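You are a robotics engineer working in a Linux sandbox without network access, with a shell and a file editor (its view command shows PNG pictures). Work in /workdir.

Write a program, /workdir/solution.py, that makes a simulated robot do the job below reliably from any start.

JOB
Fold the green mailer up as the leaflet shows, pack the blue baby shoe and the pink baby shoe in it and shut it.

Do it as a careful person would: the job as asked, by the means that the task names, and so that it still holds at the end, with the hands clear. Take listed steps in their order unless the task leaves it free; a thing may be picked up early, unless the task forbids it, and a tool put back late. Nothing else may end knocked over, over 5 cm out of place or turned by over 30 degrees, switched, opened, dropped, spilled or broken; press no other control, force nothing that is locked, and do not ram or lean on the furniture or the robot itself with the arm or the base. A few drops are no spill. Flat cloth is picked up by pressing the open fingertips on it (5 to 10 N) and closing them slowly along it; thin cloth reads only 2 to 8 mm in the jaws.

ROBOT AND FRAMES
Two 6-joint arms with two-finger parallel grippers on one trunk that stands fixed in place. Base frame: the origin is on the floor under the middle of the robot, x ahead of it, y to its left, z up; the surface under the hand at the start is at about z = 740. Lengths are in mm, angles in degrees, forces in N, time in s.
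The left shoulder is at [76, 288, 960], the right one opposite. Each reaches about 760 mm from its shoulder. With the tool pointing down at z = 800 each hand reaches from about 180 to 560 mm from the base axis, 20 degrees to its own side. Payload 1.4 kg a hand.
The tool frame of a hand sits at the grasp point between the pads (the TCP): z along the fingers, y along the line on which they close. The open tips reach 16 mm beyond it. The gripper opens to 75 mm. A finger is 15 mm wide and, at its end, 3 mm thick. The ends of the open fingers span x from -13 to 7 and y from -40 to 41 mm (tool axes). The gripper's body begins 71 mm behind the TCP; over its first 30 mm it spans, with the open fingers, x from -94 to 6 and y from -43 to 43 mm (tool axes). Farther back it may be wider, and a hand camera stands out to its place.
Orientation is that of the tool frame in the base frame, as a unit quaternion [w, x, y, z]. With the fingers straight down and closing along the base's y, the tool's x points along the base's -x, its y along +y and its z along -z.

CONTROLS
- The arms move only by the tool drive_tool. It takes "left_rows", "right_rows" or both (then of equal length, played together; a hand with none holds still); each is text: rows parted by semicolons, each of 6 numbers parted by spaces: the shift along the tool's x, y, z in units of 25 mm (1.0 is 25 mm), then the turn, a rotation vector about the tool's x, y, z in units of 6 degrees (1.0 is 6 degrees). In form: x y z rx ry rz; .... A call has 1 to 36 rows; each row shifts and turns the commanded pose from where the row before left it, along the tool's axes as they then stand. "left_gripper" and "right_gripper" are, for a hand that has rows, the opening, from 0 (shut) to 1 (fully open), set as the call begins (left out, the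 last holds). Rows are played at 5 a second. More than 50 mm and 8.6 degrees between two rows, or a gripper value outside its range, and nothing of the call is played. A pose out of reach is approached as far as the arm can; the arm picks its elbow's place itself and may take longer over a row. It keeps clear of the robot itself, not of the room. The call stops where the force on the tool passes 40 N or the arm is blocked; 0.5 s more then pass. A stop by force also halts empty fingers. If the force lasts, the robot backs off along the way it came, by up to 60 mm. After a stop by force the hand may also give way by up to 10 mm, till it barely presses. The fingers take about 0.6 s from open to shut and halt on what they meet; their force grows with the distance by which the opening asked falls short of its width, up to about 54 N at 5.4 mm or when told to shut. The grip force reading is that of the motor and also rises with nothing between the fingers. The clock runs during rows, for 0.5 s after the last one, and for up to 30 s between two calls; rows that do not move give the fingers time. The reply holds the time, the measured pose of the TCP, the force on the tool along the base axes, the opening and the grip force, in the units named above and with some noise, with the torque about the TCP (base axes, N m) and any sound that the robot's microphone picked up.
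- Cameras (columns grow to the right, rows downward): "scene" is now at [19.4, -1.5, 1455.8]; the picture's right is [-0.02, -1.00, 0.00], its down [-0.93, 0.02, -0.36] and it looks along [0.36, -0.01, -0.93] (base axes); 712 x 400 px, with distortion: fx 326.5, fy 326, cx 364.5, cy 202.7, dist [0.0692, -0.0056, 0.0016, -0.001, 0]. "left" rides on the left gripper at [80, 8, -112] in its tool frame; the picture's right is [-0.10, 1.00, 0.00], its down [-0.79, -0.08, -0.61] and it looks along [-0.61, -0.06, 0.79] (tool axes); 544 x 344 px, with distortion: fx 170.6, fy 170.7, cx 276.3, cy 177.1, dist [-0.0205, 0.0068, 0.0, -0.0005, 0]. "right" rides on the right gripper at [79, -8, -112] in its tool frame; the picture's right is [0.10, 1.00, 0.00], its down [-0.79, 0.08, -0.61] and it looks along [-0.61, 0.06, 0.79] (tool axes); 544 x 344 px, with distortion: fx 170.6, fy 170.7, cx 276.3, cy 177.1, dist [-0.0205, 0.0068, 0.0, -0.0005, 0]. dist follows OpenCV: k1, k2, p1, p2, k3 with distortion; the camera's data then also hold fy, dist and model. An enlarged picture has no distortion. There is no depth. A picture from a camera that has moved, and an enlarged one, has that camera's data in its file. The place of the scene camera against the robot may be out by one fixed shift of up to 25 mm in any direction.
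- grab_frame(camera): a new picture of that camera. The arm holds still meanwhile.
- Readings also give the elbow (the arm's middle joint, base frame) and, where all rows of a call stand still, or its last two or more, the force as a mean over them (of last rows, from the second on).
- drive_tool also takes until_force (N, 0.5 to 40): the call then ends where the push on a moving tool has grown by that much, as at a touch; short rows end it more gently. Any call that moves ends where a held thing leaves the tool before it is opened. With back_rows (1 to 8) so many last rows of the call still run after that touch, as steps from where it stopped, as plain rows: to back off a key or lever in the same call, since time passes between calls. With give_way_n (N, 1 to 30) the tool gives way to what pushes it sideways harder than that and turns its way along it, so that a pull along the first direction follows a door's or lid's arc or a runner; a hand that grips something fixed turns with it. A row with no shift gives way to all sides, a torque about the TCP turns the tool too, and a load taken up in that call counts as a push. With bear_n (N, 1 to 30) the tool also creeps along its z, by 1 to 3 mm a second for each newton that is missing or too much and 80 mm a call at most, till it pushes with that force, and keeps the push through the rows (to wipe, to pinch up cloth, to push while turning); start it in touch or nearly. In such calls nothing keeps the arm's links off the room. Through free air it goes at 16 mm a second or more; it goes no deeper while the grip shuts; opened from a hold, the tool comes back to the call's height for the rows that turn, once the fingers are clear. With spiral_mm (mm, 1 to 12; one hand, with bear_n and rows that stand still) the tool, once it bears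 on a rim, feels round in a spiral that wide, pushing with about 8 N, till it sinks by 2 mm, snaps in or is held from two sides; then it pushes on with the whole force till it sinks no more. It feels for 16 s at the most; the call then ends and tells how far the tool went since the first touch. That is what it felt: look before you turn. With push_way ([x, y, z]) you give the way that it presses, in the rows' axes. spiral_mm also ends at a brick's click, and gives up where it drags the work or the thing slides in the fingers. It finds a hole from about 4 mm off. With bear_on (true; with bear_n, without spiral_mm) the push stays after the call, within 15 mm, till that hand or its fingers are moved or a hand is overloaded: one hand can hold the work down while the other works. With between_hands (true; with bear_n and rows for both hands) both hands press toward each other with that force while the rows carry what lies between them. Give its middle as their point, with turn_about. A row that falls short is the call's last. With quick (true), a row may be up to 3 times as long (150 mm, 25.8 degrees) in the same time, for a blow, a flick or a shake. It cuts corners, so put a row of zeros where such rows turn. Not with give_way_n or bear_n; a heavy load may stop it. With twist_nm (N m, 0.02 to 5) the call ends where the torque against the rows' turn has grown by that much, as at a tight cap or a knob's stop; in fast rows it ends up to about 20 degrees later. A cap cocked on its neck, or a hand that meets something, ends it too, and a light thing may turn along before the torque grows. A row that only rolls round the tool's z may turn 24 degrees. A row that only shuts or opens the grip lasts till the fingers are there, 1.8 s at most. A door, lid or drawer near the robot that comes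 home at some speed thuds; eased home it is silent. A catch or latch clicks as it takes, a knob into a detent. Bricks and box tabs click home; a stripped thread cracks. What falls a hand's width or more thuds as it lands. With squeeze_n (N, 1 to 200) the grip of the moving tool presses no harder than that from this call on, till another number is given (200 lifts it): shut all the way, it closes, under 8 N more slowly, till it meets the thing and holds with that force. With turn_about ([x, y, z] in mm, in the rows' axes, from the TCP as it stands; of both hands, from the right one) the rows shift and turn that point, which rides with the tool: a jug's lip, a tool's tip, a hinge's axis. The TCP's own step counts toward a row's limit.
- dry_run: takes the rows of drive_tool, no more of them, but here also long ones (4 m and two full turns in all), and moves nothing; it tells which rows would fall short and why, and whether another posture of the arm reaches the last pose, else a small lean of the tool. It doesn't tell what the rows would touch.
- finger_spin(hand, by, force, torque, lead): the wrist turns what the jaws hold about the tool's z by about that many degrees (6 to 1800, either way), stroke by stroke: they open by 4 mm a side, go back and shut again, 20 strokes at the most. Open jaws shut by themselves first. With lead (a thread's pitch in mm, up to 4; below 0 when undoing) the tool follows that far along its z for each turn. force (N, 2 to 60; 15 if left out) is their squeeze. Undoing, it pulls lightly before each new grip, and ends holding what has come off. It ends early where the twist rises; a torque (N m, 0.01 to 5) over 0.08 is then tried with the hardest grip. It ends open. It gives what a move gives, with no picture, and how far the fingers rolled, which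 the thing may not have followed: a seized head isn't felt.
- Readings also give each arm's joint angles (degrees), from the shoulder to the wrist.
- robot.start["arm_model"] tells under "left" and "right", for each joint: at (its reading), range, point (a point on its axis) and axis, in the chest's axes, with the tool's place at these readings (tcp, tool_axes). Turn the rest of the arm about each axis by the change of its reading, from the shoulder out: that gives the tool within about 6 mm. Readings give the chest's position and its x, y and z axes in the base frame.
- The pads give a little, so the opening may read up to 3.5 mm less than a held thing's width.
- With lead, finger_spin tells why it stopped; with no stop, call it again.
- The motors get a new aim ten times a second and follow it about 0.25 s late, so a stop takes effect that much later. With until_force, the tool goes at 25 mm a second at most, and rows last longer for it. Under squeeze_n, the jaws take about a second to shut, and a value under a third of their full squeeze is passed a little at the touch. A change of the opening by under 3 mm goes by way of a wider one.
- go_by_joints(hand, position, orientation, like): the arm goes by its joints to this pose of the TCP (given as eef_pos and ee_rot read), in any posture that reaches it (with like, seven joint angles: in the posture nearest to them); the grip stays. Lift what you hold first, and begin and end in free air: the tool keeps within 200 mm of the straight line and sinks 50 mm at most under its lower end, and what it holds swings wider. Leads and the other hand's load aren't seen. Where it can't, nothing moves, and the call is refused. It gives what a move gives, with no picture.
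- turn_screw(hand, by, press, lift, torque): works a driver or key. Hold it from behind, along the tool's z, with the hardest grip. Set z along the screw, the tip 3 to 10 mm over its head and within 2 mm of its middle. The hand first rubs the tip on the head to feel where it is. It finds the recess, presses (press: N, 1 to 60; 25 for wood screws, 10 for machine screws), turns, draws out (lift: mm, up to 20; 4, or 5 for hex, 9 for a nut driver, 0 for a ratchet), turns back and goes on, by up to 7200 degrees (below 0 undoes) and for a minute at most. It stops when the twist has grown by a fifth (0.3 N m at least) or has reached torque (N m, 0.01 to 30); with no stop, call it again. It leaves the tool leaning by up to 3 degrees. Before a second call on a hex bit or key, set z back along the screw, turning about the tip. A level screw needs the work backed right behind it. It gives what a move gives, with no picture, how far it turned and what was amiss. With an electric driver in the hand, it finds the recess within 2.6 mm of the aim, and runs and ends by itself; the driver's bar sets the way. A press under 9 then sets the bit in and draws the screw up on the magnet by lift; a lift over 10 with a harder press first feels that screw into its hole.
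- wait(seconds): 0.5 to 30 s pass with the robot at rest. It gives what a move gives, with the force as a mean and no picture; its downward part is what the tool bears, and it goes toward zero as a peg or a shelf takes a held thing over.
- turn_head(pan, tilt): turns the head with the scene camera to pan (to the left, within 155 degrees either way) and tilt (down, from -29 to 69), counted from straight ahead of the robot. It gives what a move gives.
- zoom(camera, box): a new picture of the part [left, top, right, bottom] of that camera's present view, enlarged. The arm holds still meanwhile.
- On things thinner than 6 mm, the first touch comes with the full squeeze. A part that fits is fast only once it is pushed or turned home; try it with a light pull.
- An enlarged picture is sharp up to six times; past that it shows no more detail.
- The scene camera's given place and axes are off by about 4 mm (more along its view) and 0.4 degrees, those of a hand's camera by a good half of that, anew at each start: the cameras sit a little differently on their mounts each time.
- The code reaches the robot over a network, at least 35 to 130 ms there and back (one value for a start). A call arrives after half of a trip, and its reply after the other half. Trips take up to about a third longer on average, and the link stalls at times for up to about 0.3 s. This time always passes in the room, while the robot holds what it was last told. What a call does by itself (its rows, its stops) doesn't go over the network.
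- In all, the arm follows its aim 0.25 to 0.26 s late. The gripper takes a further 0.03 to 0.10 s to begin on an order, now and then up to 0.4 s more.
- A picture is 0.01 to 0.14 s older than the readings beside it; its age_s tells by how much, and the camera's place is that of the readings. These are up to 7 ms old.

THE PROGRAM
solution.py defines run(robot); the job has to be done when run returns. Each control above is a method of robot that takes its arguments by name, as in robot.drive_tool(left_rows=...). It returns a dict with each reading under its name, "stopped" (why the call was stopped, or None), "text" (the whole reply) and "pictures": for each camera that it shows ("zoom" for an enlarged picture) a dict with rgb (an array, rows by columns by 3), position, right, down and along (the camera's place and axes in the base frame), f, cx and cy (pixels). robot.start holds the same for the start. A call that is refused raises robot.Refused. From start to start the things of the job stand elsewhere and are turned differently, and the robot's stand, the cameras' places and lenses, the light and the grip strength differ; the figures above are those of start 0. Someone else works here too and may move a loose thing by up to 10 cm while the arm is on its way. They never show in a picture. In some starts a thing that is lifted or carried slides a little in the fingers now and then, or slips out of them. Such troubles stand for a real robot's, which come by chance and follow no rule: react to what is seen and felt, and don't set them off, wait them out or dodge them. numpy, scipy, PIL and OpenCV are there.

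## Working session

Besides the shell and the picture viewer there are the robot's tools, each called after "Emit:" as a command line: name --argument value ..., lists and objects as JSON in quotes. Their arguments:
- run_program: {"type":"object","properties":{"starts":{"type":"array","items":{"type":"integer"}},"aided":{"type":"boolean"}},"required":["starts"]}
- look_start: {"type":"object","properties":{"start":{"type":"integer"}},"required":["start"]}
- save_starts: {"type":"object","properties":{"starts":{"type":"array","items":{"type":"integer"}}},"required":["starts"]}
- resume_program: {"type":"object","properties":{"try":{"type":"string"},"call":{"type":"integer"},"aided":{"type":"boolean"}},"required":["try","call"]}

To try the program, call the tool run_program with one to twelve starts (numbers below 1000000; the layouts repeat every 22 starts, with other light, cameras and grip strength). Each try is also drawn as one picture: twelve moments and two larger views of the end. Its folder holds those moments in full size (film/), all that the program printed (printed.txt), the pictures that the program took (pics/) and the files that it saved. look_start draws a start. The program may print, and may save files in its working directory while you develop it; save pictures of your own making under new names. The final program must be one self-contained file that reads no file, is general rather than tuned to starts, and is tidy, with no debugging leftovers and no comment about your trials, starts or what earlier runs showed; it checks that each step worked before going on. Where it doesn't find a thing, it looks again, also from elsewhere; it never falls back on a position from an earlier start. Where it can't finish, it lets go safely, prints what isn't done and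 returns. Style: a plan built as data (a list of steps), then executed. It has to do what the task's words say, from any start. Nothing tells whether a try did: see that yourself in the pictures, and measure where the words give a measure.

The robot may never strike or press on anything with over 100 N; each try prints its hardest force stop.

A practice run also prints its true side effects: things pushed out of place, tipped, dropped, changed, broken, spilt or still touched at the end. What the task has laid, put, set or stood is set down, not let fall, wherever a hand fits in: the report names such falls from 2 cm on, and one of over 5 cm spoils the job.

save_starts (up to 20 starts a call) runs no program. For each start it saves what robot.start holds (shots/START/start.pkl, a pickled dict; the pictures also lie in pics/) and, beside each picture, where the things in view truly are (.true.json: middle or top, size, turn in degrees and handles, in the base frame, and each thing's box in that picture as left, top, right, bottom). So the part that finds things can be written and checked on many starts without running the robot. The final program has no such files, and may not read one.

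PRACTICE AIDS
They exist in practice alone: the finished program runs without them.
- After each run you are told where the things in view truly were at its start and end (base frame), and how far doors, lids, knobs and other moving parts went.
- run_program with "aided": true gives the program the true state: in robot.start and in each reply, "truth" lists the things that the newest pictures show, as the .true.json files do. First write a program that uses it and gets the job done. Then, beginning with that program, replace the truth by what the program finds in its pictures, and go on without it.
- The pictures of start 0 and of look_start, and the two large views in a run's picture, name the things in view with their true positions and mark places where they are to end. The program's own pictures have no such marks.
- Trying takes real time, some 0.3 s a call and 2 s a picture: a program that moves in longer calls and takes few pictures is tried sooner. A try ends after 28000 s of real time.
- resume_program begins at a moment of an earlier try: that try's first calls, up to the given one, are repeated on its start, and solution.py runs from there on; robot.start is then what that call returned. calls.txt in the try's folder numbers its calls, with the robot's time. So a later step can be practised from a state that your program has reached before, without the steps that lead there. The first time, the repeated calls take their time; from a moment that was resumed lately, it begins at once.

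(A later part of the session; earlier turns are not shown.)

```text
truly, at the end (base frame, mm): green mailer middle [390.0, 3.0, 741.0], turned -87.0 degrees; blue baby shoe middle [416.0, 5.0, 771.0], turned 89.0 degrees; green mailer inside top [394.0, 4.0, 743.0], turned -87.0 degrees; yellow duster middle [355.0, -700.0, 757.0]; green mailer right wall top middle [394.0, -82.0, 815.0], turned to 76.7 degrees (shut 90.0, open 0.0); green mailer right front ear middle [357.0, -83.0, 778.0], turned to 89.6 degrees (shut 90.0, open 0.0); green mailer right outer wall middle [394.0, -85.0, 778.0], turned to 89.7 degrees (shut 90.0, open 0.0); green mailer left wall top middle [386.0, 88.0, 815.0], turned to 77.4 degrees (shut 90.0, open 0.0); green mailer right inner wall middle [394.0, -78.0, 780.0], turned to 102.6 degrees (shut 90.0, open 0.0); leaflet middle [655.0, -570.0, 873.0], turned -75.0 degrees; green mailer right lid wing middle [397.0, -72.0, 785.0], turned to 93.3 degrees (shut 90.0, open 0.0); green mailer left front ear middle [350.0, 87.0, 778.0], turned to 89.6 degrees (shut 90.0, open 0.0); green mailer left outer wall middle [386.0, 92.0, 778.0], turned to 89.7 degrees (shut 90.0, open 0.0); green mailer right back ear middle [429.0, -80.0, 777.0], turned to 89.6 degrees (shut 90.0, open 0.0); green mailer left inner wall middle [386.0, 85.0, 780.0], turned to 101.9 degrees (shut 90.0, open 0.0); green mailer left lid wing middle [390.0, 79.0, 785.0], turned to 92.3 degrees (shut 90.0, open 0.0)
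truly, parts that move: green mailer left inner wall turns from 90 (shut) to 0 (open) degrees: 0 at the start, 0 to 137.4 on the way, 101.9 at the end; green mailer left front ear turns from 90 (shut) to 0 (open) degrees: -0 at the start, -25.2 to 157.9 on the way, 89.6 at the end; green mailer left wall top turns from 90 (shut) to 0 (open) degrees: 0 at the start, -0.2 to 80.5 on the way, 77.4 at the end; green mailer left outer wall turns from 90 (shut) to 0 (open) degrees: 0 at the start, -0.1 to 90.4 on the way, 89.7 at the end; green mailer front wall turns from 90 (shut) to 0 (open) degrees: 0 at the start, 0 to 147.1 on the way, 87.9 at the end; green mailer left back ear turns from 90 (shut) to 0 (open) degrees: 0 at the start, -16.7 to 146.8 on the way, 89.6 at the end; green mailer back wall turns from 90 (shut) to 0 (open) degrees: -0 at the start, -0.1 to 143.7 on the way, 89.2 at the end; green mailer tuck flap turns from 90 (shut) to 0 (open) degrees: -0 at the start, -0 to 120.7 on the way, 86.5 at the end
Trouble in the step 'lift the edge of the front flap': it measures front 6 degrees.

start 147: the program ran to its end; ended at 1244 s after 652 calls; force stops 0; side effects: none; picture: runs/099_start147/film.png
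truly, at the start (base frame, mm): green mailer middle [443.0, -108.0, 741.0], turned 10.0 degrees; blue baby shoe middle [425.0, 320.0, 768.0], turned 151.0 degrees; green mailer inside top [442.0, -104.0, 743.0], turned 10.0 degrees; pink baby shoe middle [412.0, -431.0, 768.0], turned -132.0 degrees; green mailer left front ear middle [347.0, -225.0, 741.0], turned to -0.0 degrees (shut 90.0, open 0.0); green mailer left outer wall middle [320.0, -129.0, 741.0], turned to 0.0 degrees (shut 90.0, open 0.0); green mailer left wall top middle [280.0, -136.0, 741.0], turned to 0.0 degrees (shut 90.0, open 0.0); green mailer front wall middle [460.0, -207.0, 741.0], turned to 0.0 degrees (shut 90.0, open 0.0); green mailer left inner wall middle [242.0, -142.0, 741.0], turned to 0.0 degrees (shut 90.0, open 0.0); green mailer left back ear middle [314.0, -29.0, 741.0], turned to 0.0 degrees (shut 90.0, open 0.0); green mailer tuck flap middle [393.0, 182.0, 741.0], turned to -0.0 degrees (shut 90.0, open 0.0); green mailer right front ear middle [572.0, -187.0, 741.0], turned to -0.0 degrees (shut 90.0, open 0.0); green mailer back wall middle [426.0, -9.0, 741.0], turned to -0.0 degrees (shut 90.0, open 0.0); green mailer right outer wall middle [566.0, -87.0, 741.0], turned to 0.0 degrees (shut 90.0, open 0.0); yellow duster middle [355.0, -600.0, 757.0]; green mailer right wall top middle [606.0, -80.0, 741.0], turned to 0.0 degrees (shut 90.0, open 0.0)
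truly, at the end (base frame, mm): green mailer middle [402.0, 18.0, 741.0], turned -91.0 degrees; blue baby shoe middle [426.0, 15.0, 771.0], turned 91.0 degrees; green mailer inside top [406.0, 18.0, 743.0], turned -91.0 degrees; yellow duster middle [355.0, -600.0, 757.0]; green mailer left wall top middle [403.0, 103.0, 815.0], turned to 76.3 degrees (shut 90.0, open 0.0); green mailer left front ear middle [364.0, 104.0, 780.0], turned to 89.6 degrees (shut 90.0, open 0.0); green mailer left outer wall middle [404.0, 106.0, 778.0], turned to 89.7 degrees (shut 90.0, open 0.0); green mailer left inner wall middle [403.0, 99.0, 780.0], turned to 102.9 degrees (shut 90.0, open 0.0); green mailer left lid wing middle [412.0, 93.0, 785.0], turned to 93.3 degrees (shut 90.0, open 0.0); green mailer left back ear middle [442.0, 102.0, 779.0], turned to 89.6 degrees (shut 90.0, open 0.0); green mailer right wall top middle [401.0, -67.0, 815.0], turned to 75.7 degrees (shut 90.0, open 0.0); green mailer right front ear middle [362.0, -67.0, 780.0], turned to 89.6 degrees (shut 90.0, open 0.0); green mailer right outer wall middle [401.0, -71.0, 778.0], turned to 89.7 degrees (shut 90.0, open 0.0)
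truly, parts that move: green mailer left front ear turns from 90 (shut) to 0 (open) degrees: -0 at the start, -23.2 to 157.8 on the way, 89.6 at the end; green mailer left outer wall turns from 90 (shut) to 0 (open) degrees: 0 at the start, -0.1 to 90.7 on the way, 89.7 at the end; green mailer left wall top turns from 90 (shut) to 0 (open) degrees: 0 at the start, -0.2 to 80.2 on the way, 76.3 at the end; green mailer front wall turns from 90 (shut) to 0 (open) degrees: 0 at the start, 0 to 146.4 on the way, 83.8 at the end; green mailer left inner wall turns from 90 (shut) to 0 (open) degrees: 0 at the start, 0 to 136.2 on the way, 102.9 at the end; green mailer left back ear turns from 90 (shut) to 0 (open) degrees: 0 at the start, -18.2 to 147 on the way, 89.6 at the end; green mailer tuck flap turns from 90 (shut) to 0 (open) degrees: -0 at the start, -0 to 106.8 on the way, 81.9 at the end; green mailer right front ear turns from 90 (shut) to 0 (open) degrees: -0 at the start, -23.2 to 155.1 on the way, 89.6 at the end
Trouble in the step 'lift the edge of the front flap': it measures front 7 degrees.
Trouble in the step 'pack the pink shoe': the thing slipped out of the fingers.

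start 148: the program ran to its end; ended at 1357 s after 712 calls; force stops 0; side effects: none; picture: runs/099_start148/film.png
truly, at the start (base frame, mm): green mailer middle [309.0, -39.0, 741.0], turned -54.0 degrees; blue baby shoe middle [331.0, 274.0, 768.0], turned -146.0 degrees; green mailer inside top [312.0, -37.0, 743.0], turned -54.0 degrees; pink baby shoe middle [367.0, -373.0, 768.0], turned -1.0 degrees; green mailer left back ear middle [322.0, 111.0, 741.0], turned to 0.0 degrees (shut 90.0, open 0.0); green mailer left outer wall middle [235.0, 62.0, 741.0], turned to 0.0 degrees (shut 90.0, open 0.0); green mailer back wall middle [390.0, 21.0, 741.0], turned to -0.0 degrees (shut 90.0, open 0.0); green mailer left wall top middle [212.0, 94.0, 741.0], turned to 0.0 degrees (shut 90.0, open 0.0); green mailer left lid wing middle [409.0, 163.0, 741.0], turned to 0.0 degrees (shut 90.0, open 0.0); green mailer left inner wall middle [188.0, 126.0, 741.0], turned to 0.0 degrees (shut 90.0, open 0.0); green mailer right front ear middle [296.0, -189.0, 741.0], turned to -0.0 degrees (shut 90.0, open 0.0); green mailer lid middle [470.0, 79.0, 741.0], turned to -0.0 degrees (shut 90.0, open 0.0); green mailer front wall middle [228.0, -98.0, 741.0], turned to 0.0 degrees (shut 90.0, open 0.0); green mailer right outer wall middle [383.0, -140.0, 741.0], turned to 0.0 degrees (shut 90.0, open 0.0); green mailer right wall top middle [407.0, -172.0, 741.0], turned to 0.0 degrees (shut 90.0, open 0.0); green mailer left front ear middle [162.0, -6.0, 741.0], turned to -0.0 degrees (shut 90.0, open 0.0)
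truly, at the end (base frame, mm): green mailer middle [388.0, 80.0, 741.0], turned -90.0 degrees; blue baby shoe middle [416.0, 84.0, 771.0], turned -95.0 degrees; green mailer inside top [392.0, 80.0, 743.0], turned -90.0 degrees; pink baby shoe middle [361.0, 81.0, 771.0], turned 90.0 degrees; yellow duster middle [305.0, -650.0, 757.0]; green mailer left wall top middle [388.0, 165.0, 815.0], turned to 77.4 degrees (shut 90.0, open 0.0); green mailer left front ear middle [350.0, 165.0, 779.0], turned to 89.6 degrees (shut 90.0, open 0.0); green mailer left outer wall middle [388.0, 169.0, 778.0], turned to 89.7 degrees (shut 90.0, open 0.0); green mailer left inner wall middle [388.0, 162.0, 780.0], turned to 101.9 degrees (shut 90.0, open 0.0); green mailer left lid wing middle [394.0, 158.0, 785.0], turned to 89.2 degrees (shut 90.0, open 0.0); green mailer left back ear middle [425.0, 166.0, 778.0], turned to 89.6 degrees (shut 90.0, open 0.0); leaflet middle [654.0, -373.0, 873.0], turned -79.0 degrees; green mailer lid middle [394.0, 80.0, 812.0], turned to 95.3 degrees (shut 90.0, open 0.0); green mailer front wall middle [322.0, 80.0, 778.0], turned to 86.2 degrees (shut 90.0, open 0.0); green mailer tuck flap middle [330.0, 80.0, 777.0], turned to 83.8 degrees (shut 90.0, open 0.0)
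truly, parts that move: green mailer left back ear turns from 90 (shut) to 0 (open) degrees: 0 at the start, -17 to 140.7 on the way, 89.6 at the end; green mailer left outer wall turns from 90 (shut) to 0 (open) degrees: 0 at the start, -0.8 to 90.4 on the way, 89.7 at the end; green mailer back wall turns from 90 (shut) to 0 (open) degrees: -0 at the start, -0.1 to 143.8 on the way, 86.8 at the end; green mailer left wall top turns from 90 (shut) to 0 (open) degrees: 0 at the start, -0.1 to 80.8 on the way, 77.4 at the end; green mailer left lid wing turns from 90 (shut) to 0 (open) degrees: 0 at the start, -7.5 to 146.6 on the way, 89.2 at the end; green mailer left inner wall turns from 90 (shut) to 0 (open) degrees: 0 at the start, -0.1 to 136 on the way, 101.9 at the end; green mailer right front ear turns from 90 (shut) to 0 (open) degrees: -0 at the start, -18.6 to 159.1 on the way, 89.6 at the end; green mailer lid turns from 90 (shut) to 0 (open) degrees: -0 at the start, -7.7 to 95.4 on the way, 95.3 at the end
Trouble in the step 'lift the edge of the left inner flap': it measures left inner 2 degrees.
Trouble in the step 'lift the edge of the front flap': it measures front 2 degrees.
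Trouble in the step 'pack the pink shoe': the thing slipped out of the fingers.

start 149: the program ran to its end; ended at 1342 s after 699 calls; force stops 0; side effects: none; picture: runs/099_start149/film.png
truly, at the start (base frame, mm): green mailer middle [486.0, 44.0, 741.0], turned 129.0 degrees; blue baby shoe middle [528.0, 386.0, 768.0], turned -147.0 degrees; green mailer inside top [483.0, 41.0, 743.0], turned 129.0 degrees; pink baby shoe middle [592.0, -239.0, 768.0], turned 32.0 degrees; yellow duster middle [455.0, -500.0, 757.0]; green mailer tuck flap middle [257.0, -141.0, 741.0], turned to -0.0 degrees (shut 90.0, open 0.0); green mailer left lid wing middle [397.0, -163.0, 741.0], turned to 0.0 degrees (shut 90.0, open 0.0); green mailer right inner wall middle [358.0, 203.0, 741.0], turned to 0.0 degrees (shut 90.0, open 0.0); green mailer lid middle [331.0, -82.0, 741.0], turned to -0.0 degrees (shut 90.0, open 0.0); green mailer right wall top middle [383.0, 172.0, 741.0], turned to 0.0 degrees (shut 90.0, open 0.0); green mailer left back ear middle [481.0, -107.0, 741.0], turned to 0.0 degrees (shut 90.0, open 0.0)
truly, at the end (base frame, mm): green mailer middle [407.0, 21.0, 741.0], turned -89.0 degrees; blue baby shoe middle [433.0, 20.0, 771.0], turned 94.0 degrees; green mailer inside top [411.0, 21.0, 743.0], turned -89.0 degrees; pink baby shoe middle [384.0, 21.0, 771.0], turned 91.0 degrees; yellow duster middle [455.0, -500.0, 757.0]; green mailer left wall top middle [405.0, 106.0, 815.0], turned to 77.5 degrees (shut 90.0, open 0.0); green mailer left front ear middle [368.0, 105.0, 778.0], turned to 89.6 degrees (shut 90.0, open 0.0); green mailer left outer wall middle [405.0, 109.0, 778.0], turned to 89.7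 degrees (shut 90.0, open 0.0); green mailer left inner wall middle [405.0, 102.0, 780.0], turned to 101.8 degrees (shut 90.0, open 0.0); green mailer left lid wing middle [409.0, 97.0, 785.0], turned to 91.7 degrees (shut 90.0, open 0.0); green mailer right wall top middle [409.0, -65.0, 815.0], turned to 75.5 degrees (shut 90.0, open 0.0); green mailer left back ear middle [441.0, 107.0, 778.0], turned to 89.6 degrees (shut 90.0, open 0.0); green mailer right front ear middle [372.0, -65.0, 778.0], turned to 89.6 degrees (shut 90.0, open 0.0); green mailer right outer wall middle [409.0, -68.0, 778.0], turned to 89.8 degrees (shut 90.0, open 0.0); green mailer right inner wall middle [409.0, -61.0, 780.0], turned to 103.8 degrees (shut 90.0, open 0.0)
truly, parts that move: green mailer tuck flap turns from 90 (shut) to 0 (open) degrees: -0 at the start, -0 to 114.7 on the way, 85.6 at the end; green mailer left lid wing turns from 90 (shut) to 0 (open) degrees: 0 at the start, -10.5 to 154 on the way, 91.7 at the end; green mailer right inner wall turns from 90 (shut) to 0 (open) degrees: 0 at the start, -0.1 to 136 on the way, 103.8 at the end; green mailer lid turns from 90 (shut) to 0 (open) degrees: -0 at the start, -8.3 to 93.8 on the way, 93.8 at the end; green mailer right wall top turns from 90 (shut) to 0 (open) degrees: 0 at the start, -0.1 to 80.2 on the way, 75.5 at the end; green mailer left back ear turns from 90 (shut) to 0 (open) degrees: 0 at the start, -14.8 to 146 on the way, 89.6 at the end; green mailer right outer wall turns from 90 (shut) to 0 (open) degrees: 0 at the start, -0.1 to 90.4 on the way, 89.8 at the end; green mailer right front ear turns from 90 (shut) to 0 (open) degrees: -0 at the start, -22.5 to 154.2 on the way, 89.6 at the end
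Trouble in the step 'set aside the shoes that are in the way': the fingers shut beside the pink shoe.
Trouble in the step 'lift the edge of the left inner flap': it measures left inner 3 degrees.

start 150: the program ran to its end; ended at 1260 s after 627 calls; force stops 0; side effects: none; picture: runs/099_start150/film.png
truly, at the start (base frame, mm): green mailer middle [408.0, 102.0, 741.0], turned -63.0 degrees; blue baby shoe middle [363.0, 413.0, 768.0], turned 168.0 degrees; green mailer inside top [412.0, 104.0, 743.0], turned -63.0 degrees; pink baby shoe middle [419.0, -274.0, 768.0], turned -178.0 degrees; green mailer left inner wall middle [314.0, 283.0, 741.0], turned to 0.0 degrees (shut 90.0, open 0.0); green mailer left wall top middle [332.0, 248.0, 741.0], turned to 0.0 degrees (shut 90.0, open 0.0); green mailer right front ear middle [373.0, -45.0, 741.0], turned to -0.0 degrees (shut 90.0, open 0.0); green mailer left outer wall middle [351.0, 213.0, 741.0], turned to 0.0 degrees (shut 90.0, open 0.0); green mailer left back ear middle [444.0, 249.0, 741.0], turned to 0.0 degrees (shut 90.0, open 0.0); green mailer front wall middle [320.0, 56.0, 741.0], turned to 0.0 degrees (shut 90.0, open 0.0); green mailer left front ear middle [268.0, 157.0, 741.0], turned to -0.0 degrees (shut 90.0, open 0.0); green mailer right outer wall middle [466.0, -9.0, 741.0], turned to 0.0 degrees (shut 90.0, open 0.0); green mailer right wall top middle [485.0, -44.0, 741.0], turned to 0.0 degrees (shut 90.0, open 0.0); green mailer right inner wall middle [503.0, -79.0, 741.0], turned to 0.0 degrees (shut 90.0, open 0.0); green mailer left lid wing middle [538.0, 287.0, 741.0], turned to 0.0 degrees (shut 90.0, open 0.0); green mailer back wall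 middle [498.0, 148.0, 741.0], turned to -0.0 degrees (shut 90.0, open 0.0)
truly, at the end (base frame, mm): green mailer middle [410.0, 17.0, 741.0], turned -90.0 degrees; blue baby shoe middle [433.0, 13.0, 771.0], turned 89.0 degrees; green mailer inside top [414.0, 17.0, 743.0], turned -90.0 degrees; pink baby shoe middle [389.0, 21.0, 771.0], turned -93.0 degrees; yellow duster middle [405.0, -500.0, 757.0]; green mailer left wall top middle [409.0, 102.0, 815.0], turned to 77.7 degrees (shut 90.0, open 0.0); green mailer left front ear middle [373.0, 102.0, 778.0], turned to 89.6 degrees (shut 90.0, open 0.0); green mailer right wall top middle [410.0, -68.0, 815.0], turned to 75.8 degrees (shut 90.0, open 0.0); green mailer left outer wall middle [409.0, 105.0, 778.0], turned to 89.7 degrees (shut 90.0, open 0.0); green mailer right front ear middle [374.0, -68.0, 778.0], turned to 89.6 degrees (shut 90.0, open 0.0); green mailer left inner wall middle [409.0, 98.0, 780.0], turned to 101.7 degrees (shut 90.0, open 0.0); green mailer left lid wing middle [413.0, 94.0, 785.0], turned to 90.3 degrees (shut 90.0, open 0.0); green mailer right outer wall middle [410.0, -72.0, 778.0], turned to 89.8 degrees (shut 90.0, open 0.0); green mailer left back ear middle [445.0, 102.0, 777.0], turned to 89.6 degrees (shut 90.0, open 0.0); green mailer right inner wall middle [410.0, -65.0, 780.0], turned to 103.4 degrees (shut 90.0, open 0.0); green mailer right lid wing middle [414.0, -58.0, 785.0], turned to 93.4 degrees (shut 90.0, open 0.0)
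truly, parts that move: green mailer left inner wall turns from 90 (shut) to 0 (open) degrees: 0 at the start, 0 to 137.5 on the way, 101.7 at the end; green mailer left wall top turns from 90 (shut) to 0 (open) degrees: 0 at the start, -0.1 to 80.2 on the way, 77.7 at the end; green mailer right front ear turns from 90 (shut) to 0 (open) degrees: -0 at the start, -25.4 to 155.7 on the way, 89.6 at the end; green mailer left outer wall turns from 90 (shut) to 0 (open) degrees: 0 at the start, -0.1 to 90.4 on the way, 89.7 at the end; green mailer left back ear turns from 90 (shut) to 0 (open) degrees: 0 at the start, -19.6 to 146.9 on the way, 89.6 at the end; green mailer front wall turns from 90 (shut) to 0 (open) degrees: 0 at the start, 0 to 147.2 on the way, 88.1 at the end; green mailer left front ear turns from 90 (shut) to 0 (open) degrees: -0 at the start, -25.4 to 156.7 on the way, 89.6 at the end; green mailer right outer wall turns from 90 (shut) to 0 (open) degrees: 0 at the start, -0.1 to 90.4 on the way, 89.8 at the end
Trouble in the step 'set aside the shoes that are in the way': the fingers shut beside the pink shoe.
Trouble in the step 'lift the edge of the front flap': it measures front 5 degrees.

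start 151: the program ran to its end; ended at 1312 s after 657 calls; force stops 0; side effects: none; picture: runs/099_start151/film.png
truly, at the start (base frame, mm): green mailer middle [459.0, 28.0, 741.0], turned 32.0 degrees; blue baby shoe middle [581.0, 346.0, 768.0], turned -69.0 degrees; green mailer inside top [457.0, 31.0, 743.0], turned 32.0 degrees; pink baby shoe middle [466.0, -256.0, 768.0], turned -68.0 degrees; green mailer tuck flap middle [302.0, 277.0, 741.0], turned to -0.0 degrees (shut 90.0, open 0.0); yellow duster middle [405.0, -600.0, 757.0]; green mailer right lid wing middle [441.0, 252.0, 741.0], turned to 0.0 degrees (shut 90.0, open 0.0); green mailer lid middle [353.0, 196.0, 741.0], turned to -0.0 degrees (shut 90.0, open 0.0); green mailer left lid wing middle [264.0, 141.0, 741.0], turned to 0.0 degrees (shut 90.0, open 0.0)
truly, at the end (base frame, mm): green mailer middle [409.0, 14.0, 741.0], turned -90.0 degrees; blue baby shoe middle [433.0, 7.0, 771.0], turned 91.0 degrees; green mailer inside top [413.0, 14.0, 743.0], turned -90.0 degrees; pink baby shoe middle [385.0, 13.0, 771.0], turned 88.0 degrees; yellow duster middle [405.0, -600.0, 757.0]; green mailer left wall top middle [409.0, 99.0, 815.0], turned to 77.7 degrees (shut 90.0, open 0.0); green mailer left front ear middle [372.0, 99.0, 778.0], turned to 89.6 degrees (shut 90.0, open 0.0); green mailer left outer wall middle [409.0, 103.0, 778.0], turned to 89.7 degrees (shut 90.0, open 0.0); green mailer left inner wall middle [409.0, 96.0, 780.0], turned to 101.6 degrees (shut 90.0, open 0.0); green mailer left lid wing middle [412.0, 90.0, 785.0], turned to 92.4 degrees (shut 90.0, open 0.0); green mailer right wall top middle [410.0, -71.0, 815.0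], turned to 76.2 degrees (shut 90.0, open 0.0); green mailer right front ear middle [374.0, -71.0, 778.0], turned to 89.6 degrees (shut 90.0, open 0.0); green mailer left back ear middle [444.0, 100.0, 777.0], turned to 89.6 degrees (shut 90.0, open 0.0); green mailer right outer wall middle [410.0, -74.0, 778.0], turned to 89.8 degrees (shut 90.0, open 0.0); green mailer right inner wall middle [410.0, -67.0, 780.0], turned to 103.1 degrees (shut 90.0, open 0.0)
truly, parts that move: green mailer tuck flap turns from 90 (shut) to 0 (open) degrees: -0 at the start, -0 to 117.6 on the way, 87.1 at the end; green mailer right lid wing turns from 90 (shut) to 0 (open) degrees: 0 at the start, 0 to 159 on the way, 93.1 at the end; green mailer lid turns from 90 (shut) to 0 (open) degrees: -0 at the start, -8.3 to 92.5 on the way, 92.4 at the end; green mailer left lid wing turns from 90 (shut) to 0 (open) degrees: 0 at the start, -8.6 to 155.1 on the way, 92.4 at the end; green mailer back wall turns from 90 (shut) to 0 (open) degrees: -0 at the start, -0 to 144.3 on the way, 89.7 at the end; green mailer right back ear turns from 90 (shut) to 0 (open) degrees: 0 at the start, -18.3 to 149.2 on the way, 89.6 at the end; green mailer left front ear turns from 90 (shut) to 0 (open) degrees: -0 at the start, -24.4 to 157.8 on the way, 89.6 at the end; green mailer left inner wall turns from 90 (shut) to 0 (open) degrees: 0 at the start, 0 to 137.5 on the way, 101.6 at the end
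Trouble in the step 'lift the edge of the front flap': it measures front 5 degrees.

start 152: the program ran to its end; ended at 1209 s after 627 calls; force stops 0; side effects: none; picture: runs/099_start152/film.png
truly, at the start (base frame, mm): green mailer middle [434.0, 79.0, 741.0], turned -127.0 degrees; blue baby shoe middle [398.0, 382.0, 768.0], turned -44.0 degrees; green mailer inside top [437.0, 77.0, 743.0], turned -127.0 degrees; pink baby shoe middle [382.0, -453.0, 768.0], turned -103.0 degrees; green mailer right inner wall middle [312.0, -84.0, 741.0], turned to 0.0 degrees (shut 90.0, open 0.0); green mailer right wall top middle [335.0, -53.0, 741.0], turned to 0.0 degrees (shut 90.0, open 0.0); green mailer front wall middle [354.0, 139.0, 742.0], turned to 0.0 degrees (shut 90.0, open 0.0); green mailer right outer wall middle [359.0, -21.0, 741.0], turned to -0.0 degrees (shut 90.0, open 0.0); green mailer right front ear middle [286.0, 47.0, 742.0], turned to -0.0 degrees (shut 90.0, open 0.0); green mailer right back ear middle [445.0, -72.0, 742.0], turned to -0.0 degrees (shut 90.0, open 0.0); green mailer left front ear middle [423.0, 230.0, 742.0], turned to -0.0 degrees (shut 90.0, open 0.0); green mailer right lid wing middle [531.0, -124.0, 742.0], turned to 0.0 degrees (shut 90.0, open 0.0); green mailer left outer wall middle [509.0, 179.0, 742.0], turned to 0.0 degrees (shut 90.0, open 0.0); green mailer back wall middle [515.0, 19.0, 742.0], turned to 0.0 degrees (shut 90.0, open 0.0); green mailer left wall top middle [533.0, 211.0, 742.0], turned to 0.0 degrees (shut 90.0, open 0.0); green mailer left inner wall middle [556.0, 242.0, 742.0], turned to 0.0 degrees (shut 90.0, open 0.0)
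truly, at the end (base frame, mm): green mailer middle [398.0, 82.0, 741.0], turned -91.0 degrees; blue baby shoe middle [428.0, 85.0, 771.0], turned 85.0 degrees; green mailer inside top [402.0, 82.0, 743.0], turned -91.0 degrees; pink baby shoe middle [376.0, 84.0, 771.0], turned 88.0 degrees; yellow duster middle [355.0, -600.0, 757.0]; green mailer left wall top middle [399.0, 168.0, 815.0], turned to 78.2 degrees (shut 90.0, open 0.0); green mailer left front ear middle [360.0, 168.0, 780.0], turned to 89.6 degrees (shut 90.0, open 0.0); green mailer left outer wall middle [399.0, 171.0, 778.0], turned to 89.7 degrees (shut 90.0, open 0.0); green mailer left inner wall middle [399.0, 164.0, 780.0], turned to 101.1 degrees (shut 90.0, open 0.0); green mailer left lid wing middle [408.0, 159.0, 784.0], turned to 90.0 degrees (shut 90.0, open 0.0); green mailer left back ear middle [438.0, 167.0, 779.0], turned to 89.5 degrees (shut 90.0, open 0.0); leaflet middle [664.0, -381.0, 873.0], turned -77.0 degrees; green mailer front wall middle [330.0, 84.0, 777.0], turned to 83.7 degrees (shut 90.0, open 0.0); green mailer tuck flap middle [340.0, 84.0, 777.0], turned to 81.8 degrees (shut 90.0, open 0.0); green mailer lid middle [406.0, 82.0, 812.0], turned to 97.1 degrees (shut 90.0, open 0.0)
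truly, parts that move: green mailer right inner wall turns from 90 (shut) to 0 (open) degrees: 0 at the start, 0 to 131.2 on the way, 105 at the end; green mailer right wall top turns from 90 (shut) to 0 (open) degrees: 0 at the start, -0.2 to 79.9 on the way, 74.2 at the end; green mailer front wall turns from 90 (shut) to 0 (open) degrees: 0 at the start, 0 to 148.9 on the way, 83.7 at the end; green mailer right outer wall turns from 90 (shut) to 0 (open) degrees: -0 at the start, -0.1 to 90.9 on the way, 89.8 at the end; green mailer right front ear turns from 90 (shut) to 0 (open) degrees: -0 at the start, -29.6 to 155.1 on the way, 89.6 at the end; green mailer right back ear turns from 90 (shut) to 0 (open) degrees: -0 at the start, -18 to 149.3 on the way, 89.6 at the end; green mailer left front ear turns from 90 (shut) to 0 (open) degrees: -0 at the start, -29.6 to 155.4 on the way, 89.6 at the end; green mailer right lid wing turns from 90 (shut) to 0 (open) degrees: 0 at the start, 0 to 160.3 on the way, 95.6 at the end
Trouble in the step 'lift the edge of the front flap': it measures front 7 degrees.

start 153: the program ran to its end; ended at 1371 s after 684 calls; force stops 0; side effects: none; picture: runs/099_start153/film.png
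truly, at the start (base frame, mm): green mailer middle [362.0, 69.0, 741.0], turned -155.0 degrees; blue baby shoe middle [347.0, 343.0, 768.0], turned 142.0 degrees; green mailer inside top [364.0, 66.0, 743.0], turned -155.0 degrees; pink baby shoe middle [317.0, -364.0, 768.0], turned -125.0 degrees; green mailer right back ear middle [301.0, -69.0, 741.0], turned to 0.0 degrees (shut 90.0, open 0.0); green mailer right lid wing middle [352.0, -156.0, 741.0], turned to 0.0 degrees (shut 90.0, open 0.0); green mailer back wall middle [405.0, -22.0, 741.0], turned to -0.0 degrees (shut 90.0, open 0.0); green mailer lid middle [447.0, -111.0, 741.0], turned to -0.0 degrees (shut 90.0, open 0.0); green mailer right outer wall middle [249.0, 16.0, 741.0], turned to -0.0 degrees (shut 90.0, open 0.0); green mailer front wall middle [320.0, 160.0, 741.0], turned to 0.0 degrees (shut 90.0, open 0.0); green mailer right wall top middle [213.0, -1.0, 741.0], turned to -0.0 degrees (shut 90.0, open 0.0); green mailer right inner wall middle [177.0, -17.0, 741.0], turned to -0.0 degrees (shut 90.0, open 0.0); green mailer right front ear middle [217.0, 111.0, 741.0], turned to -0.0 degrees (shut 90.0, open 0.0); green mailer tuck flap middle [487.0, -197.0, 741.0], turned to -0.0 degrees (shut 90.0, open 0.0); green mailer left front ear middle [423.0, 208.0, 741.0], turned to -0.0 degrees (shut 90.0, open 0.0); green mailer left lid wing middle [541.0, -67.0, 741.0], turned to 0.0 degrees (shut 90.0, open 0.0)
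truly, at the end (base frame, mm): green mailer middle [397.0, 17.0, 741.0], turned -89.0 degrees; blue baby shoe middle [422.0, 14.0, 771.0], turned 96.0 degrees; green mailer inside top [401.0, 17.0, 743.0], turned -89.0 degrees; pink baby shoe middle [374.0, 19.0, 771.0], turned -91.0 degrees; yellow duster middle [355.0, -600.0, 757.0]; green mailer left wall top middle [395.0, 102.0, 815.0], turned to 76.5 degrees (shut 90.0, open 0.0); green mailer left front ear middle [359.0, 101.0, 778.0], turned to 89.6 degrees (shut 90.0, open 0.0); green mailer left outer wall middle [395.0, 105.0, 778.0], turned to 89.8 degrees (shut 90.0, open 0.0); green mailer left inner wall middle [395.0, 98.0, 780.0], turned to 102.8 degrees (shut 90.0, open 0.0); green mailer left lid wing middle [398.0, 94.0, 785.0], turned to 89.2 degrees (shut 90.0, open 0.0); green mailer left back ear middle [430.0, 103.0, 777.0], turned to 89.6 degrees (shut 90.0, open 0.0); green mailer right wall top middle [399.0, -68.0, 815.0], turned to 75.2 degrees (shut 90.0, open 0.0); green mailer right front ear middle [363.0, -69.0, 778.0], turned to 89.6 degrees (shut 90.0, open 0.0)
truly, parts that move: green mailer right back ear turns from 90 (shut) to 0 (open) degrees: 0 at the start, -17.9 to 146 on the way, 89.6 at the end; green mailer right lid wing turns from 90 (shut) to 0 (open) degrees: 0 at the start, -3.8 to 149.9 on the way, 89.3 at the end; green mailer back wall turns from 90 (shut) to 0 (open) degrees: -0 at the start, -0.1 to 144.1 on the way, 89.6 at the end; green mailer lid turns from 90 (shut) to 0 (open) degrees: -0 at the start, -8.4 to 92.5 on the way, 92.5 at the end; green mailer right outer wall turns from 90 (shut) to 0 (open) degrees: -0 at the start, -0.1 to 90.4 on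 the way, 89.8 at the end; green mailer front wall turns from 90 (shut) to 0 (open) degrees: 0 at the start, 0 to 147.7 on the way, 88.3 at the end; green mailer right wall top turns from 90 (shut) to 0 (open) degrees: -0 at the start, -0.1 to 80.1 on the way, 75.2 at the end; green mailer right inner wall turns from 90 (shut) to 0 (open) degrees: -0 at the start, -0 to 137.8 on the way, 104 at the end
Trouble in the step 'lift the edge of the front flap': it measures front 1 degrees.
Trouble in the step 'lift the edge of the front flap': it measures front 5 degrees.

start 154: the program ran to its end; ended at 1300 s after 650 calls; force stops 0; side effects: none; picture: runs/099_start154/film.png
truly, at the start (base frame, mm): green mailer middle [287.0, -49.0, 741.0], turned -98.0 degrees; blue baby shoe middle [279.0, 275.0, 768.0], turned -154.0 degrees; green mailer inside top [291.0, -50.0, 743.0], turned -98.0 degrees; pink baby shoe middle [393.0, -482.0, 768.0], turned -59.0 degrees; green mailer left outer wall middle [305.0, 75.0, 741.0], turned to 0.0 degrees (shut 90.0, open 0.0); green mailer left wall top middle [310.0, 114.0, 741.0], turned to 0.0 degrees (shut 90.0, open 0.0); green mailer left inner wall middle [316.0, 153.0, 741.0], turned to 0.0 degrees (shut 90.0, open 0.0); green mailer left back ear middle [401.0, 49.0, 741.0], turned to 0.0 degrees (shut 90.0, open 0.0); green mailer left front ear middle [205.0, 78.0, 741.0], turned to -0.0 degrees (shut 90.0, open 0.0); green mailer back wall middle [387.0, -63.0, 741.0], turned to -0.0 degrees (shut 90.0, open 0.0); green mailer front wall middle [188.0, -35.0, 741.0], turned to 0.0 degrees (shut 90.0, open 0.0); green mailer left lid wing middle [500.0, 26.0, 741.0], turned to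 0.0 degrees (shut 90.0, open 0.0); green mailer right outer wall middle [269.0, -173.0, 741.0], turned to 0.0 degrees (shut 90.0, open 0.0); green mailer right wall top middle [263.0, -212.0, 741.0], turned to 0.0 degrees (shut 90.0, open 0.0); green mailer right inner wall middle [258.0, -251.0, 741.0], turned to 0.0 degrees (shut 90.0, open 0.0); green mailer right back ear middle [369.0, -176.0, 741.0], turned to 0.0 degrees (shut 90.0, open 0.0)
truly, at the end (base frame, mm): green mailer middle [404.0, 18.0, 741.0], turned -89.0 degrees; blue baby shoe middle [426.0, -3.0, 771.0], turned -102.0 degrees; green mailer inside top [408.0, 18.0, 743.0], turned -89.0 degrees; pink baby shoe middle [380.0, 18.0, 771.0], turned 90.0 degrees; yellow duster middle [305.0, -650.0, 757.0]; leaflet middle [654.0, -379.0, 873.0], turned -107.0 degrees; green mailer left wall top middle [403.0, 103.0, 815.0], turned to 77.6 degrees (shut 90.0, open 0.0); green mailer left front ear middle [366.0, 103.0, 778.0], turned to 89.6 degrees (shut 90.0, open 0.0); green mailer left outer wall middle [403.0, 107.0, 778.0], turned to 89.7 degrees (shut 90.0, open 0.0); green mailer left inner wall middle [403.0, 99.0, 780.0], turned to 101.7 degrees (shut 90.0, open 0.0); green mailer right wall top middle [406.0, -67.0, 815.0], turned to 75.0 degrees (shut 90.0, open 0.0); green mailer left lid wing middle [409.0, 95.0, 785.0], turned to 89.5 degrees (shut 90.0, open 0.0); green mailer right front ear middle [369.0, -68.0, 778.0], turned to 89.6 degrees (shut 90.0, open 0.0); green mailer left back ear middle [439.0, 104.0, 778.0], turned to 89.6 degrees (shut 90.0, open 0.0); green mailer right outer wall middle [406.0, -70.0, 778.0], turned to 89.8 degrees (shut 90.0, open 0.0); green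 mailer right inner wall middle [405.0, -63.0, 780.0], turned to 104.2 degrees (shut 90.0, open 0.0)
truly, parts that move: green mailer left outer wall turns from 90 (shut) to 0 (open) degrees: 0 at the start, -0.1 to 90.4 on the way, 89.7 at the end; green mailer left wall top turns from 90 (shut) to 0 (open) degrees: 0 at the start, -0.2 to 80.4 on the way, 77.6 at the end; green mailer left inner wall turns from 90 (shut) to 0 (open) degrees: 0 at the start, 0 to 121.2 on the way, 101.7 at the end; green mailer left back ear turns from 90 (shut) to 0 (open) degrees: 0 at the start, -15.1 to 146.4 on the way, 89.6 at the end; green mailer left front ear turns from 90 (shut) to 0 (open) degrees: -0 at the start, -21.5 to 153.1 on the way, 89.6 at the end; green mailer back wall turns from 90 (shut) to 0 (open) degrees: -0 at the start, -0 to 143.3 on the way, 87.2 at the end; green mailer front wall turns from 90 (shut) to 0 (open) degrees: 0 at the start, 0 to 145.8 on the way, 87 at the end; green mailer left lid wing turns from 90 (shut) to 0 (open) degrees: 0 at the start, -10.9 to 150 on the way, 89.5 at the end
Trouble in the step 'set aside the shoes that are in the way': the fingers shut beside the blue shoe.
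Trouble in the step 'lift the edge of the front flap': it measures front 6 degrees.

start 155: the program ran to its end; ended at 1179 s after 605 calls; force stops 0; side effects: none; picture: runs/099_start155/film.png
truly, at the start (base frame, mm): green mailer middle [433.0, 162.0, 741.0], turned -117.0 degrees; blue baby shoe middle [353.0, 404.0, 768.0], turned -23.0 degrees; green mailer inside top [436.0, 160.0, 743.0], turned -117.0 degrees; pink baby shoe middle [440.0, -321.0, 768.0], turned -150.0 degrees; yellow duster middle [405.0, -500.0, 757.0]; green mailer left front ear middle [396.0, 308.0, 741.0], turned to -0.0 degrees (shut 90.0, open 0.0); green mailer front wall middle [343.0, 207.0, 741.0], turned to 0.0 degrees (shut 90.0, open 0.0); green mailer left outer wall middle [489.0, 273.0, 741.0], turned to 0.0 degrees (shut 90.0, open 0.0); green mailer left wall top middle [507.0, 309.0, 741.0], turned to 0.0 degrees (shut 90.0, open 0.0); green mailer left inner wall middle [525.0, 344.0, 741.0], turned to 0.0 degrees (shut 90.0, open 0.0); green mailer right front ear middle [293.0, 105.0, 741.0], turned to -0.0 degrees (shut 90.0, open 0.0); leaflet middle [725.0, -421.0, 873.0], turned -111.0 degrees; green mailer right outer wall middle [377.0, 50.0, 741.0], turned to 0.0 degrees (shut 90.0, open 0.0); green mailer left back ear middle [573.0, 219.0, 741.0], turned to 0.0 degrees (shut 90.0, open 0.0); green mailer back wall middle [523.0, 117.0, 741.0], turned to -0.0 degrees (shut 90.0, open 0.0); green mailer right wall top middle [359.0, 15.0, 741.0], turned to 0.0 degrees (shut 90.0, open 0.0)
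truly, at the end (base frame, mm): green mailer middle [407.0, 12.0, 741.0], turned -91.0 degrees; blue baby shoe middle [433.0, 8.0, 771.0], turned -91.0 degrees; green mailer inside top [411.0, 12.0, 743.0], turned -91.0 degrees; pink baby shoe middle [383.0, 15.0, 771.0], turned -94.0 degrees; yellow duster middle [405.0, -500.0, 757.0]; green mailer left wall top middle [410.0, 97.0, 815.0], turned to 77.2 degrees (shut 90.0, open 0.0); green mailer left front ear middle [374.0, 98.0, 777.0], turned to 89.6 degrees (shut 90.0, open 0.0); green mailer left outer wall middle [410.0, 100.0, 778.0], turned to 89.7 degrees (shut 90.0, open 0.0); green mailer left inner wall middle [409.0, 93.0, 780.0], turned to 102.1 degrees (shut 90.0, open 0.0); green mailer left lid wing middle [412.0, 88.0, 785.0], turned to 92.4 degrees (shut 90.0, open 0.0); green mailer right wall top middle [405.0, -73.0, 815.0], turned to 76.4 degrees (shut 90.0, open 0.0); green mailer right front ear middle [369.0, -72.0, 777.0], turned to 89.6 degrees (shut 90.0, open 0.0); green mailer left back ear middle [445.0, 96.0, 777.0], turned to 89.6 degrees (shut 90.0, open 0.0); green mailer right outer wall middle [405.0, -77.0, 778.0], turned to 89.8 degrees (shut 90.0, open 0.0)
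truly, parts that move: green mailer left front ear turns from 90 (shut) to 0 (open) degrees: -0 at the start, -27.8 to 159.4 on the way, 89.6 at the end; green mailer front wall turns from 90 (shut) to 0 (open) degrees: 0 at the start, 0 to 148.5 on the way, 88.6 at the end; green mailer left outer wall turns from 90 (shut) to 0 (open) degrees: 0 at the start, -0.1 to 90.4 on the way, 89.7 at the end; green mailer left wall top turns from 90 (shut) to 0 (open) degrees: 0 at the start, -0.3 to 80.3 on the way, 77.2 at the end; green mailer left inner wall turns from 90 (shut) to 0 (open) degrees: 0 at the start, 0 to 137.4 on the way, 102.1 at the end; green mailer right front ear turns from 90 (shut) to 0 (open) degrees: -0 at the start, -27.8 to 156.6 on the way, 89.6 at the end; green mailer right outer wall turns from 90 (shut) to 0 (open) degrees: 0 at the start, -0.1 to 90.4 on the way, 89.8 at the end; green mailer left back ear turns from 90 (shut) to 0 (open) degrees: 0 at the start, -17.3 to 148 on the way, 89.6 at the end
Trouble in the step 'lift the edge of the front flap': it measures front 5 degrees.
```

```bash
cd /workdir; cmp solution.py dev/final_099.py && echo same; ls runs | tail -14; cat dev/mont.py; cat dev/pic.py; ls runs/099_start144; ls runs/099_start144/pics | tail -20
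```

```text
same
098_start139
098_start142
099_start144
099_start145
099_start146
099_start147
099_start148
099_start149
099_start150
099_start151
099_start152
099_start153
099_start154
099_start155
#!/usr/bin/env python3
import sys,glob
from PIL import Image,ImageDraw
# mont.py cols width files...
c=int(sys.argv[1]); w=int(sys.argv[2]); fs=[f for a in sys.argv[3:] for f in sorted(glob.glob(a))]
ims=[Image.open(f).convert('RGB') for f in fs]
ims=[i.resize((w,int(i.height*w/i.width)),Image.LANCZOS) for i in ims]
h=max(i.height for i in ims)
W=Image.new('RGB',(w*c,h*((len(ims)+c-1)//c)))
for k,(i,f) in enumerate(zip(ims,fs)):
    ImageDraw.Draw(i).text((3,3),f.split('/')[-1],fill=(255,255,0)); W.paste(i,(w*(k%c),h*(k//c)))
W.save('/workdir/pics/m.png'); print(W.size,len(fs))
#!/usr/bin/env python3
# pic.py RUN cols width call... : montage of the pictures taken at those calls
import sys,glob,subprocess
d=glob.glob(f'/workdir/runs/{sys.argv[1]}')[0]
calls=[int(l.split()[0]) for l in open(d+'/calls.txt') if l.split()[-1] in('zoom','grab_frame')]
fs=sorted(glob.glob(d+'/pics/*.png')); fs=[f for f in fs if not f.split('/')[-1].startswith('000')]
z=[f for f in fs if 'zoom' in f]; zc=[int(l.split()[0]) for l in open(d+'/calls.txt') if l.split()[-1]=='zoom']
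M=dict(zip(zc[::-1],z[::-1]))
if __name__=='__main__': subprocess.run(['python3','/workdir/dev/mont.py',*sys.argv[2:4],*[M[min(M,key=lambda k:abs(k-int(c)))] for c in sys.argv[4:]]])
calls.txt
film
film.png
pics
printed.txt
solution.py
575_zoom.json
575_zoom.png
579_scene.json
579_scene.png
580_zoom.json
580_zoom.png
581_zoom.json
581_zoom.png
585_zoom.json
585_zoom.png
587_zoom.json
587_zoom.png
589_zoom.json
589_zoom.png
605_zoom.json
605_zoom.png
618_zoom.json
618_zoom.png
631_zoom.json
631_zoom.png
```

```bash
cd /workdir; cat runs/099_start144/printed.txt; echo ------; for d in runs/099_start1*; do echo $d; ls $d/pics/*zoom*.png | tail -2; done
```

```text
Trouble in the step 'lift the edge of the front flap': it measures front 5 degrees.
Trouble in the step 'pack the blue shoe': the thing slipped out of the fingers.
Trouble in the step 'pack the blue shoe': the thing slipped out of the fingers.
Trouble in the step 'pack the blue shoe': the thing slipped out of the fingers.
Trouble in the step 'keep the mailer in its place': a move was cut short (left hand out of reach, approached as far as the arm can: row 1 (row 1: the arm would meet the robot's body; short by 5.0 mm and 0.0 degrees)).
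Trouble in the step 'keep the mailer in its place': a move was cut short (left hand out of reach, approached as far as the arm can: row 1 (row 1: the arm would meet the robot's body; short by 5.0 mm and 0.0 degrees)).
Not done: pack the blue shoe; pack the pink shoe; fold the left wing; fold the right wing; fold the tuck; shut the lid with its tuck inside; see that the lid lies flush.
------
runs/099_start144
runs/099_start144/pics/618_zoom.png
runs/099_start144/pics/631_zoom.png
runs/099_start145
runs/099_start145/pics/689_zoom.png
runs/099_start145/pics/690_zoom.png
runs/099_start146
runs/099_start146/pics/702_zoom.png
runs/099_start146/pics/703_zoom.png
runs/099_start147
runs/099_start147/pics/702_zoom.png
runs/099_start147/pics/703_zoom.png
runs/099_start148
runs/099_start148/pics/764_zoom.png
runs/099_start148/pics/765_zoom.png
runs/099_start149
runs/099_start149/pics/750_zoom.png
runs/099_start149/pics/751_zoom.png
runs/099_start150
runs/099_start150/pics/679_zoom.png
runs/099_start150/pics/680_zoom.png
runs/099_start151
runs/099_start151/pics/707_zoom.png
runs/099_start151/pics/708_zoom.png
runs/099_start152
runs/099_start152/pics/679_zoom.png
runs/099_start152/pics/680_zoom.png
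runs/099_start153
runs/099_start153/pics/738_zoom.png
runs/099_start153/pics/739_zoom.png
runs/099_start154
runs/099_start154/pics/701_zoom.png
runs/099_start154/pics/702_zoom.png
runs/099_start155
runs/099_start155/pics/656_zoom.png
runs/099_start155/pics/657_zoom.png
```

```bash
cd /workdir/dev; ls ../runs/099_start145/film; fs=""; for d in ../runs/099_start1*; do f=$(ls $d/pics/*zoom*.png | tail -1); n=$(basename $d); cp $f /tmp/${n}_end.png; fs="$fs /tmp/${n}_end.png"; done; python3 mont.py 4 460 $fs
```

```text
00_0s.png
01_42s.png
02_79s.png
03_119s.png
04_190s.png
05_298s.png
06_464s.png
07_616s.png
08_763s.png
09_887s.png
10_1041s.png
11_1217s.png
(1840, 771) 12
```

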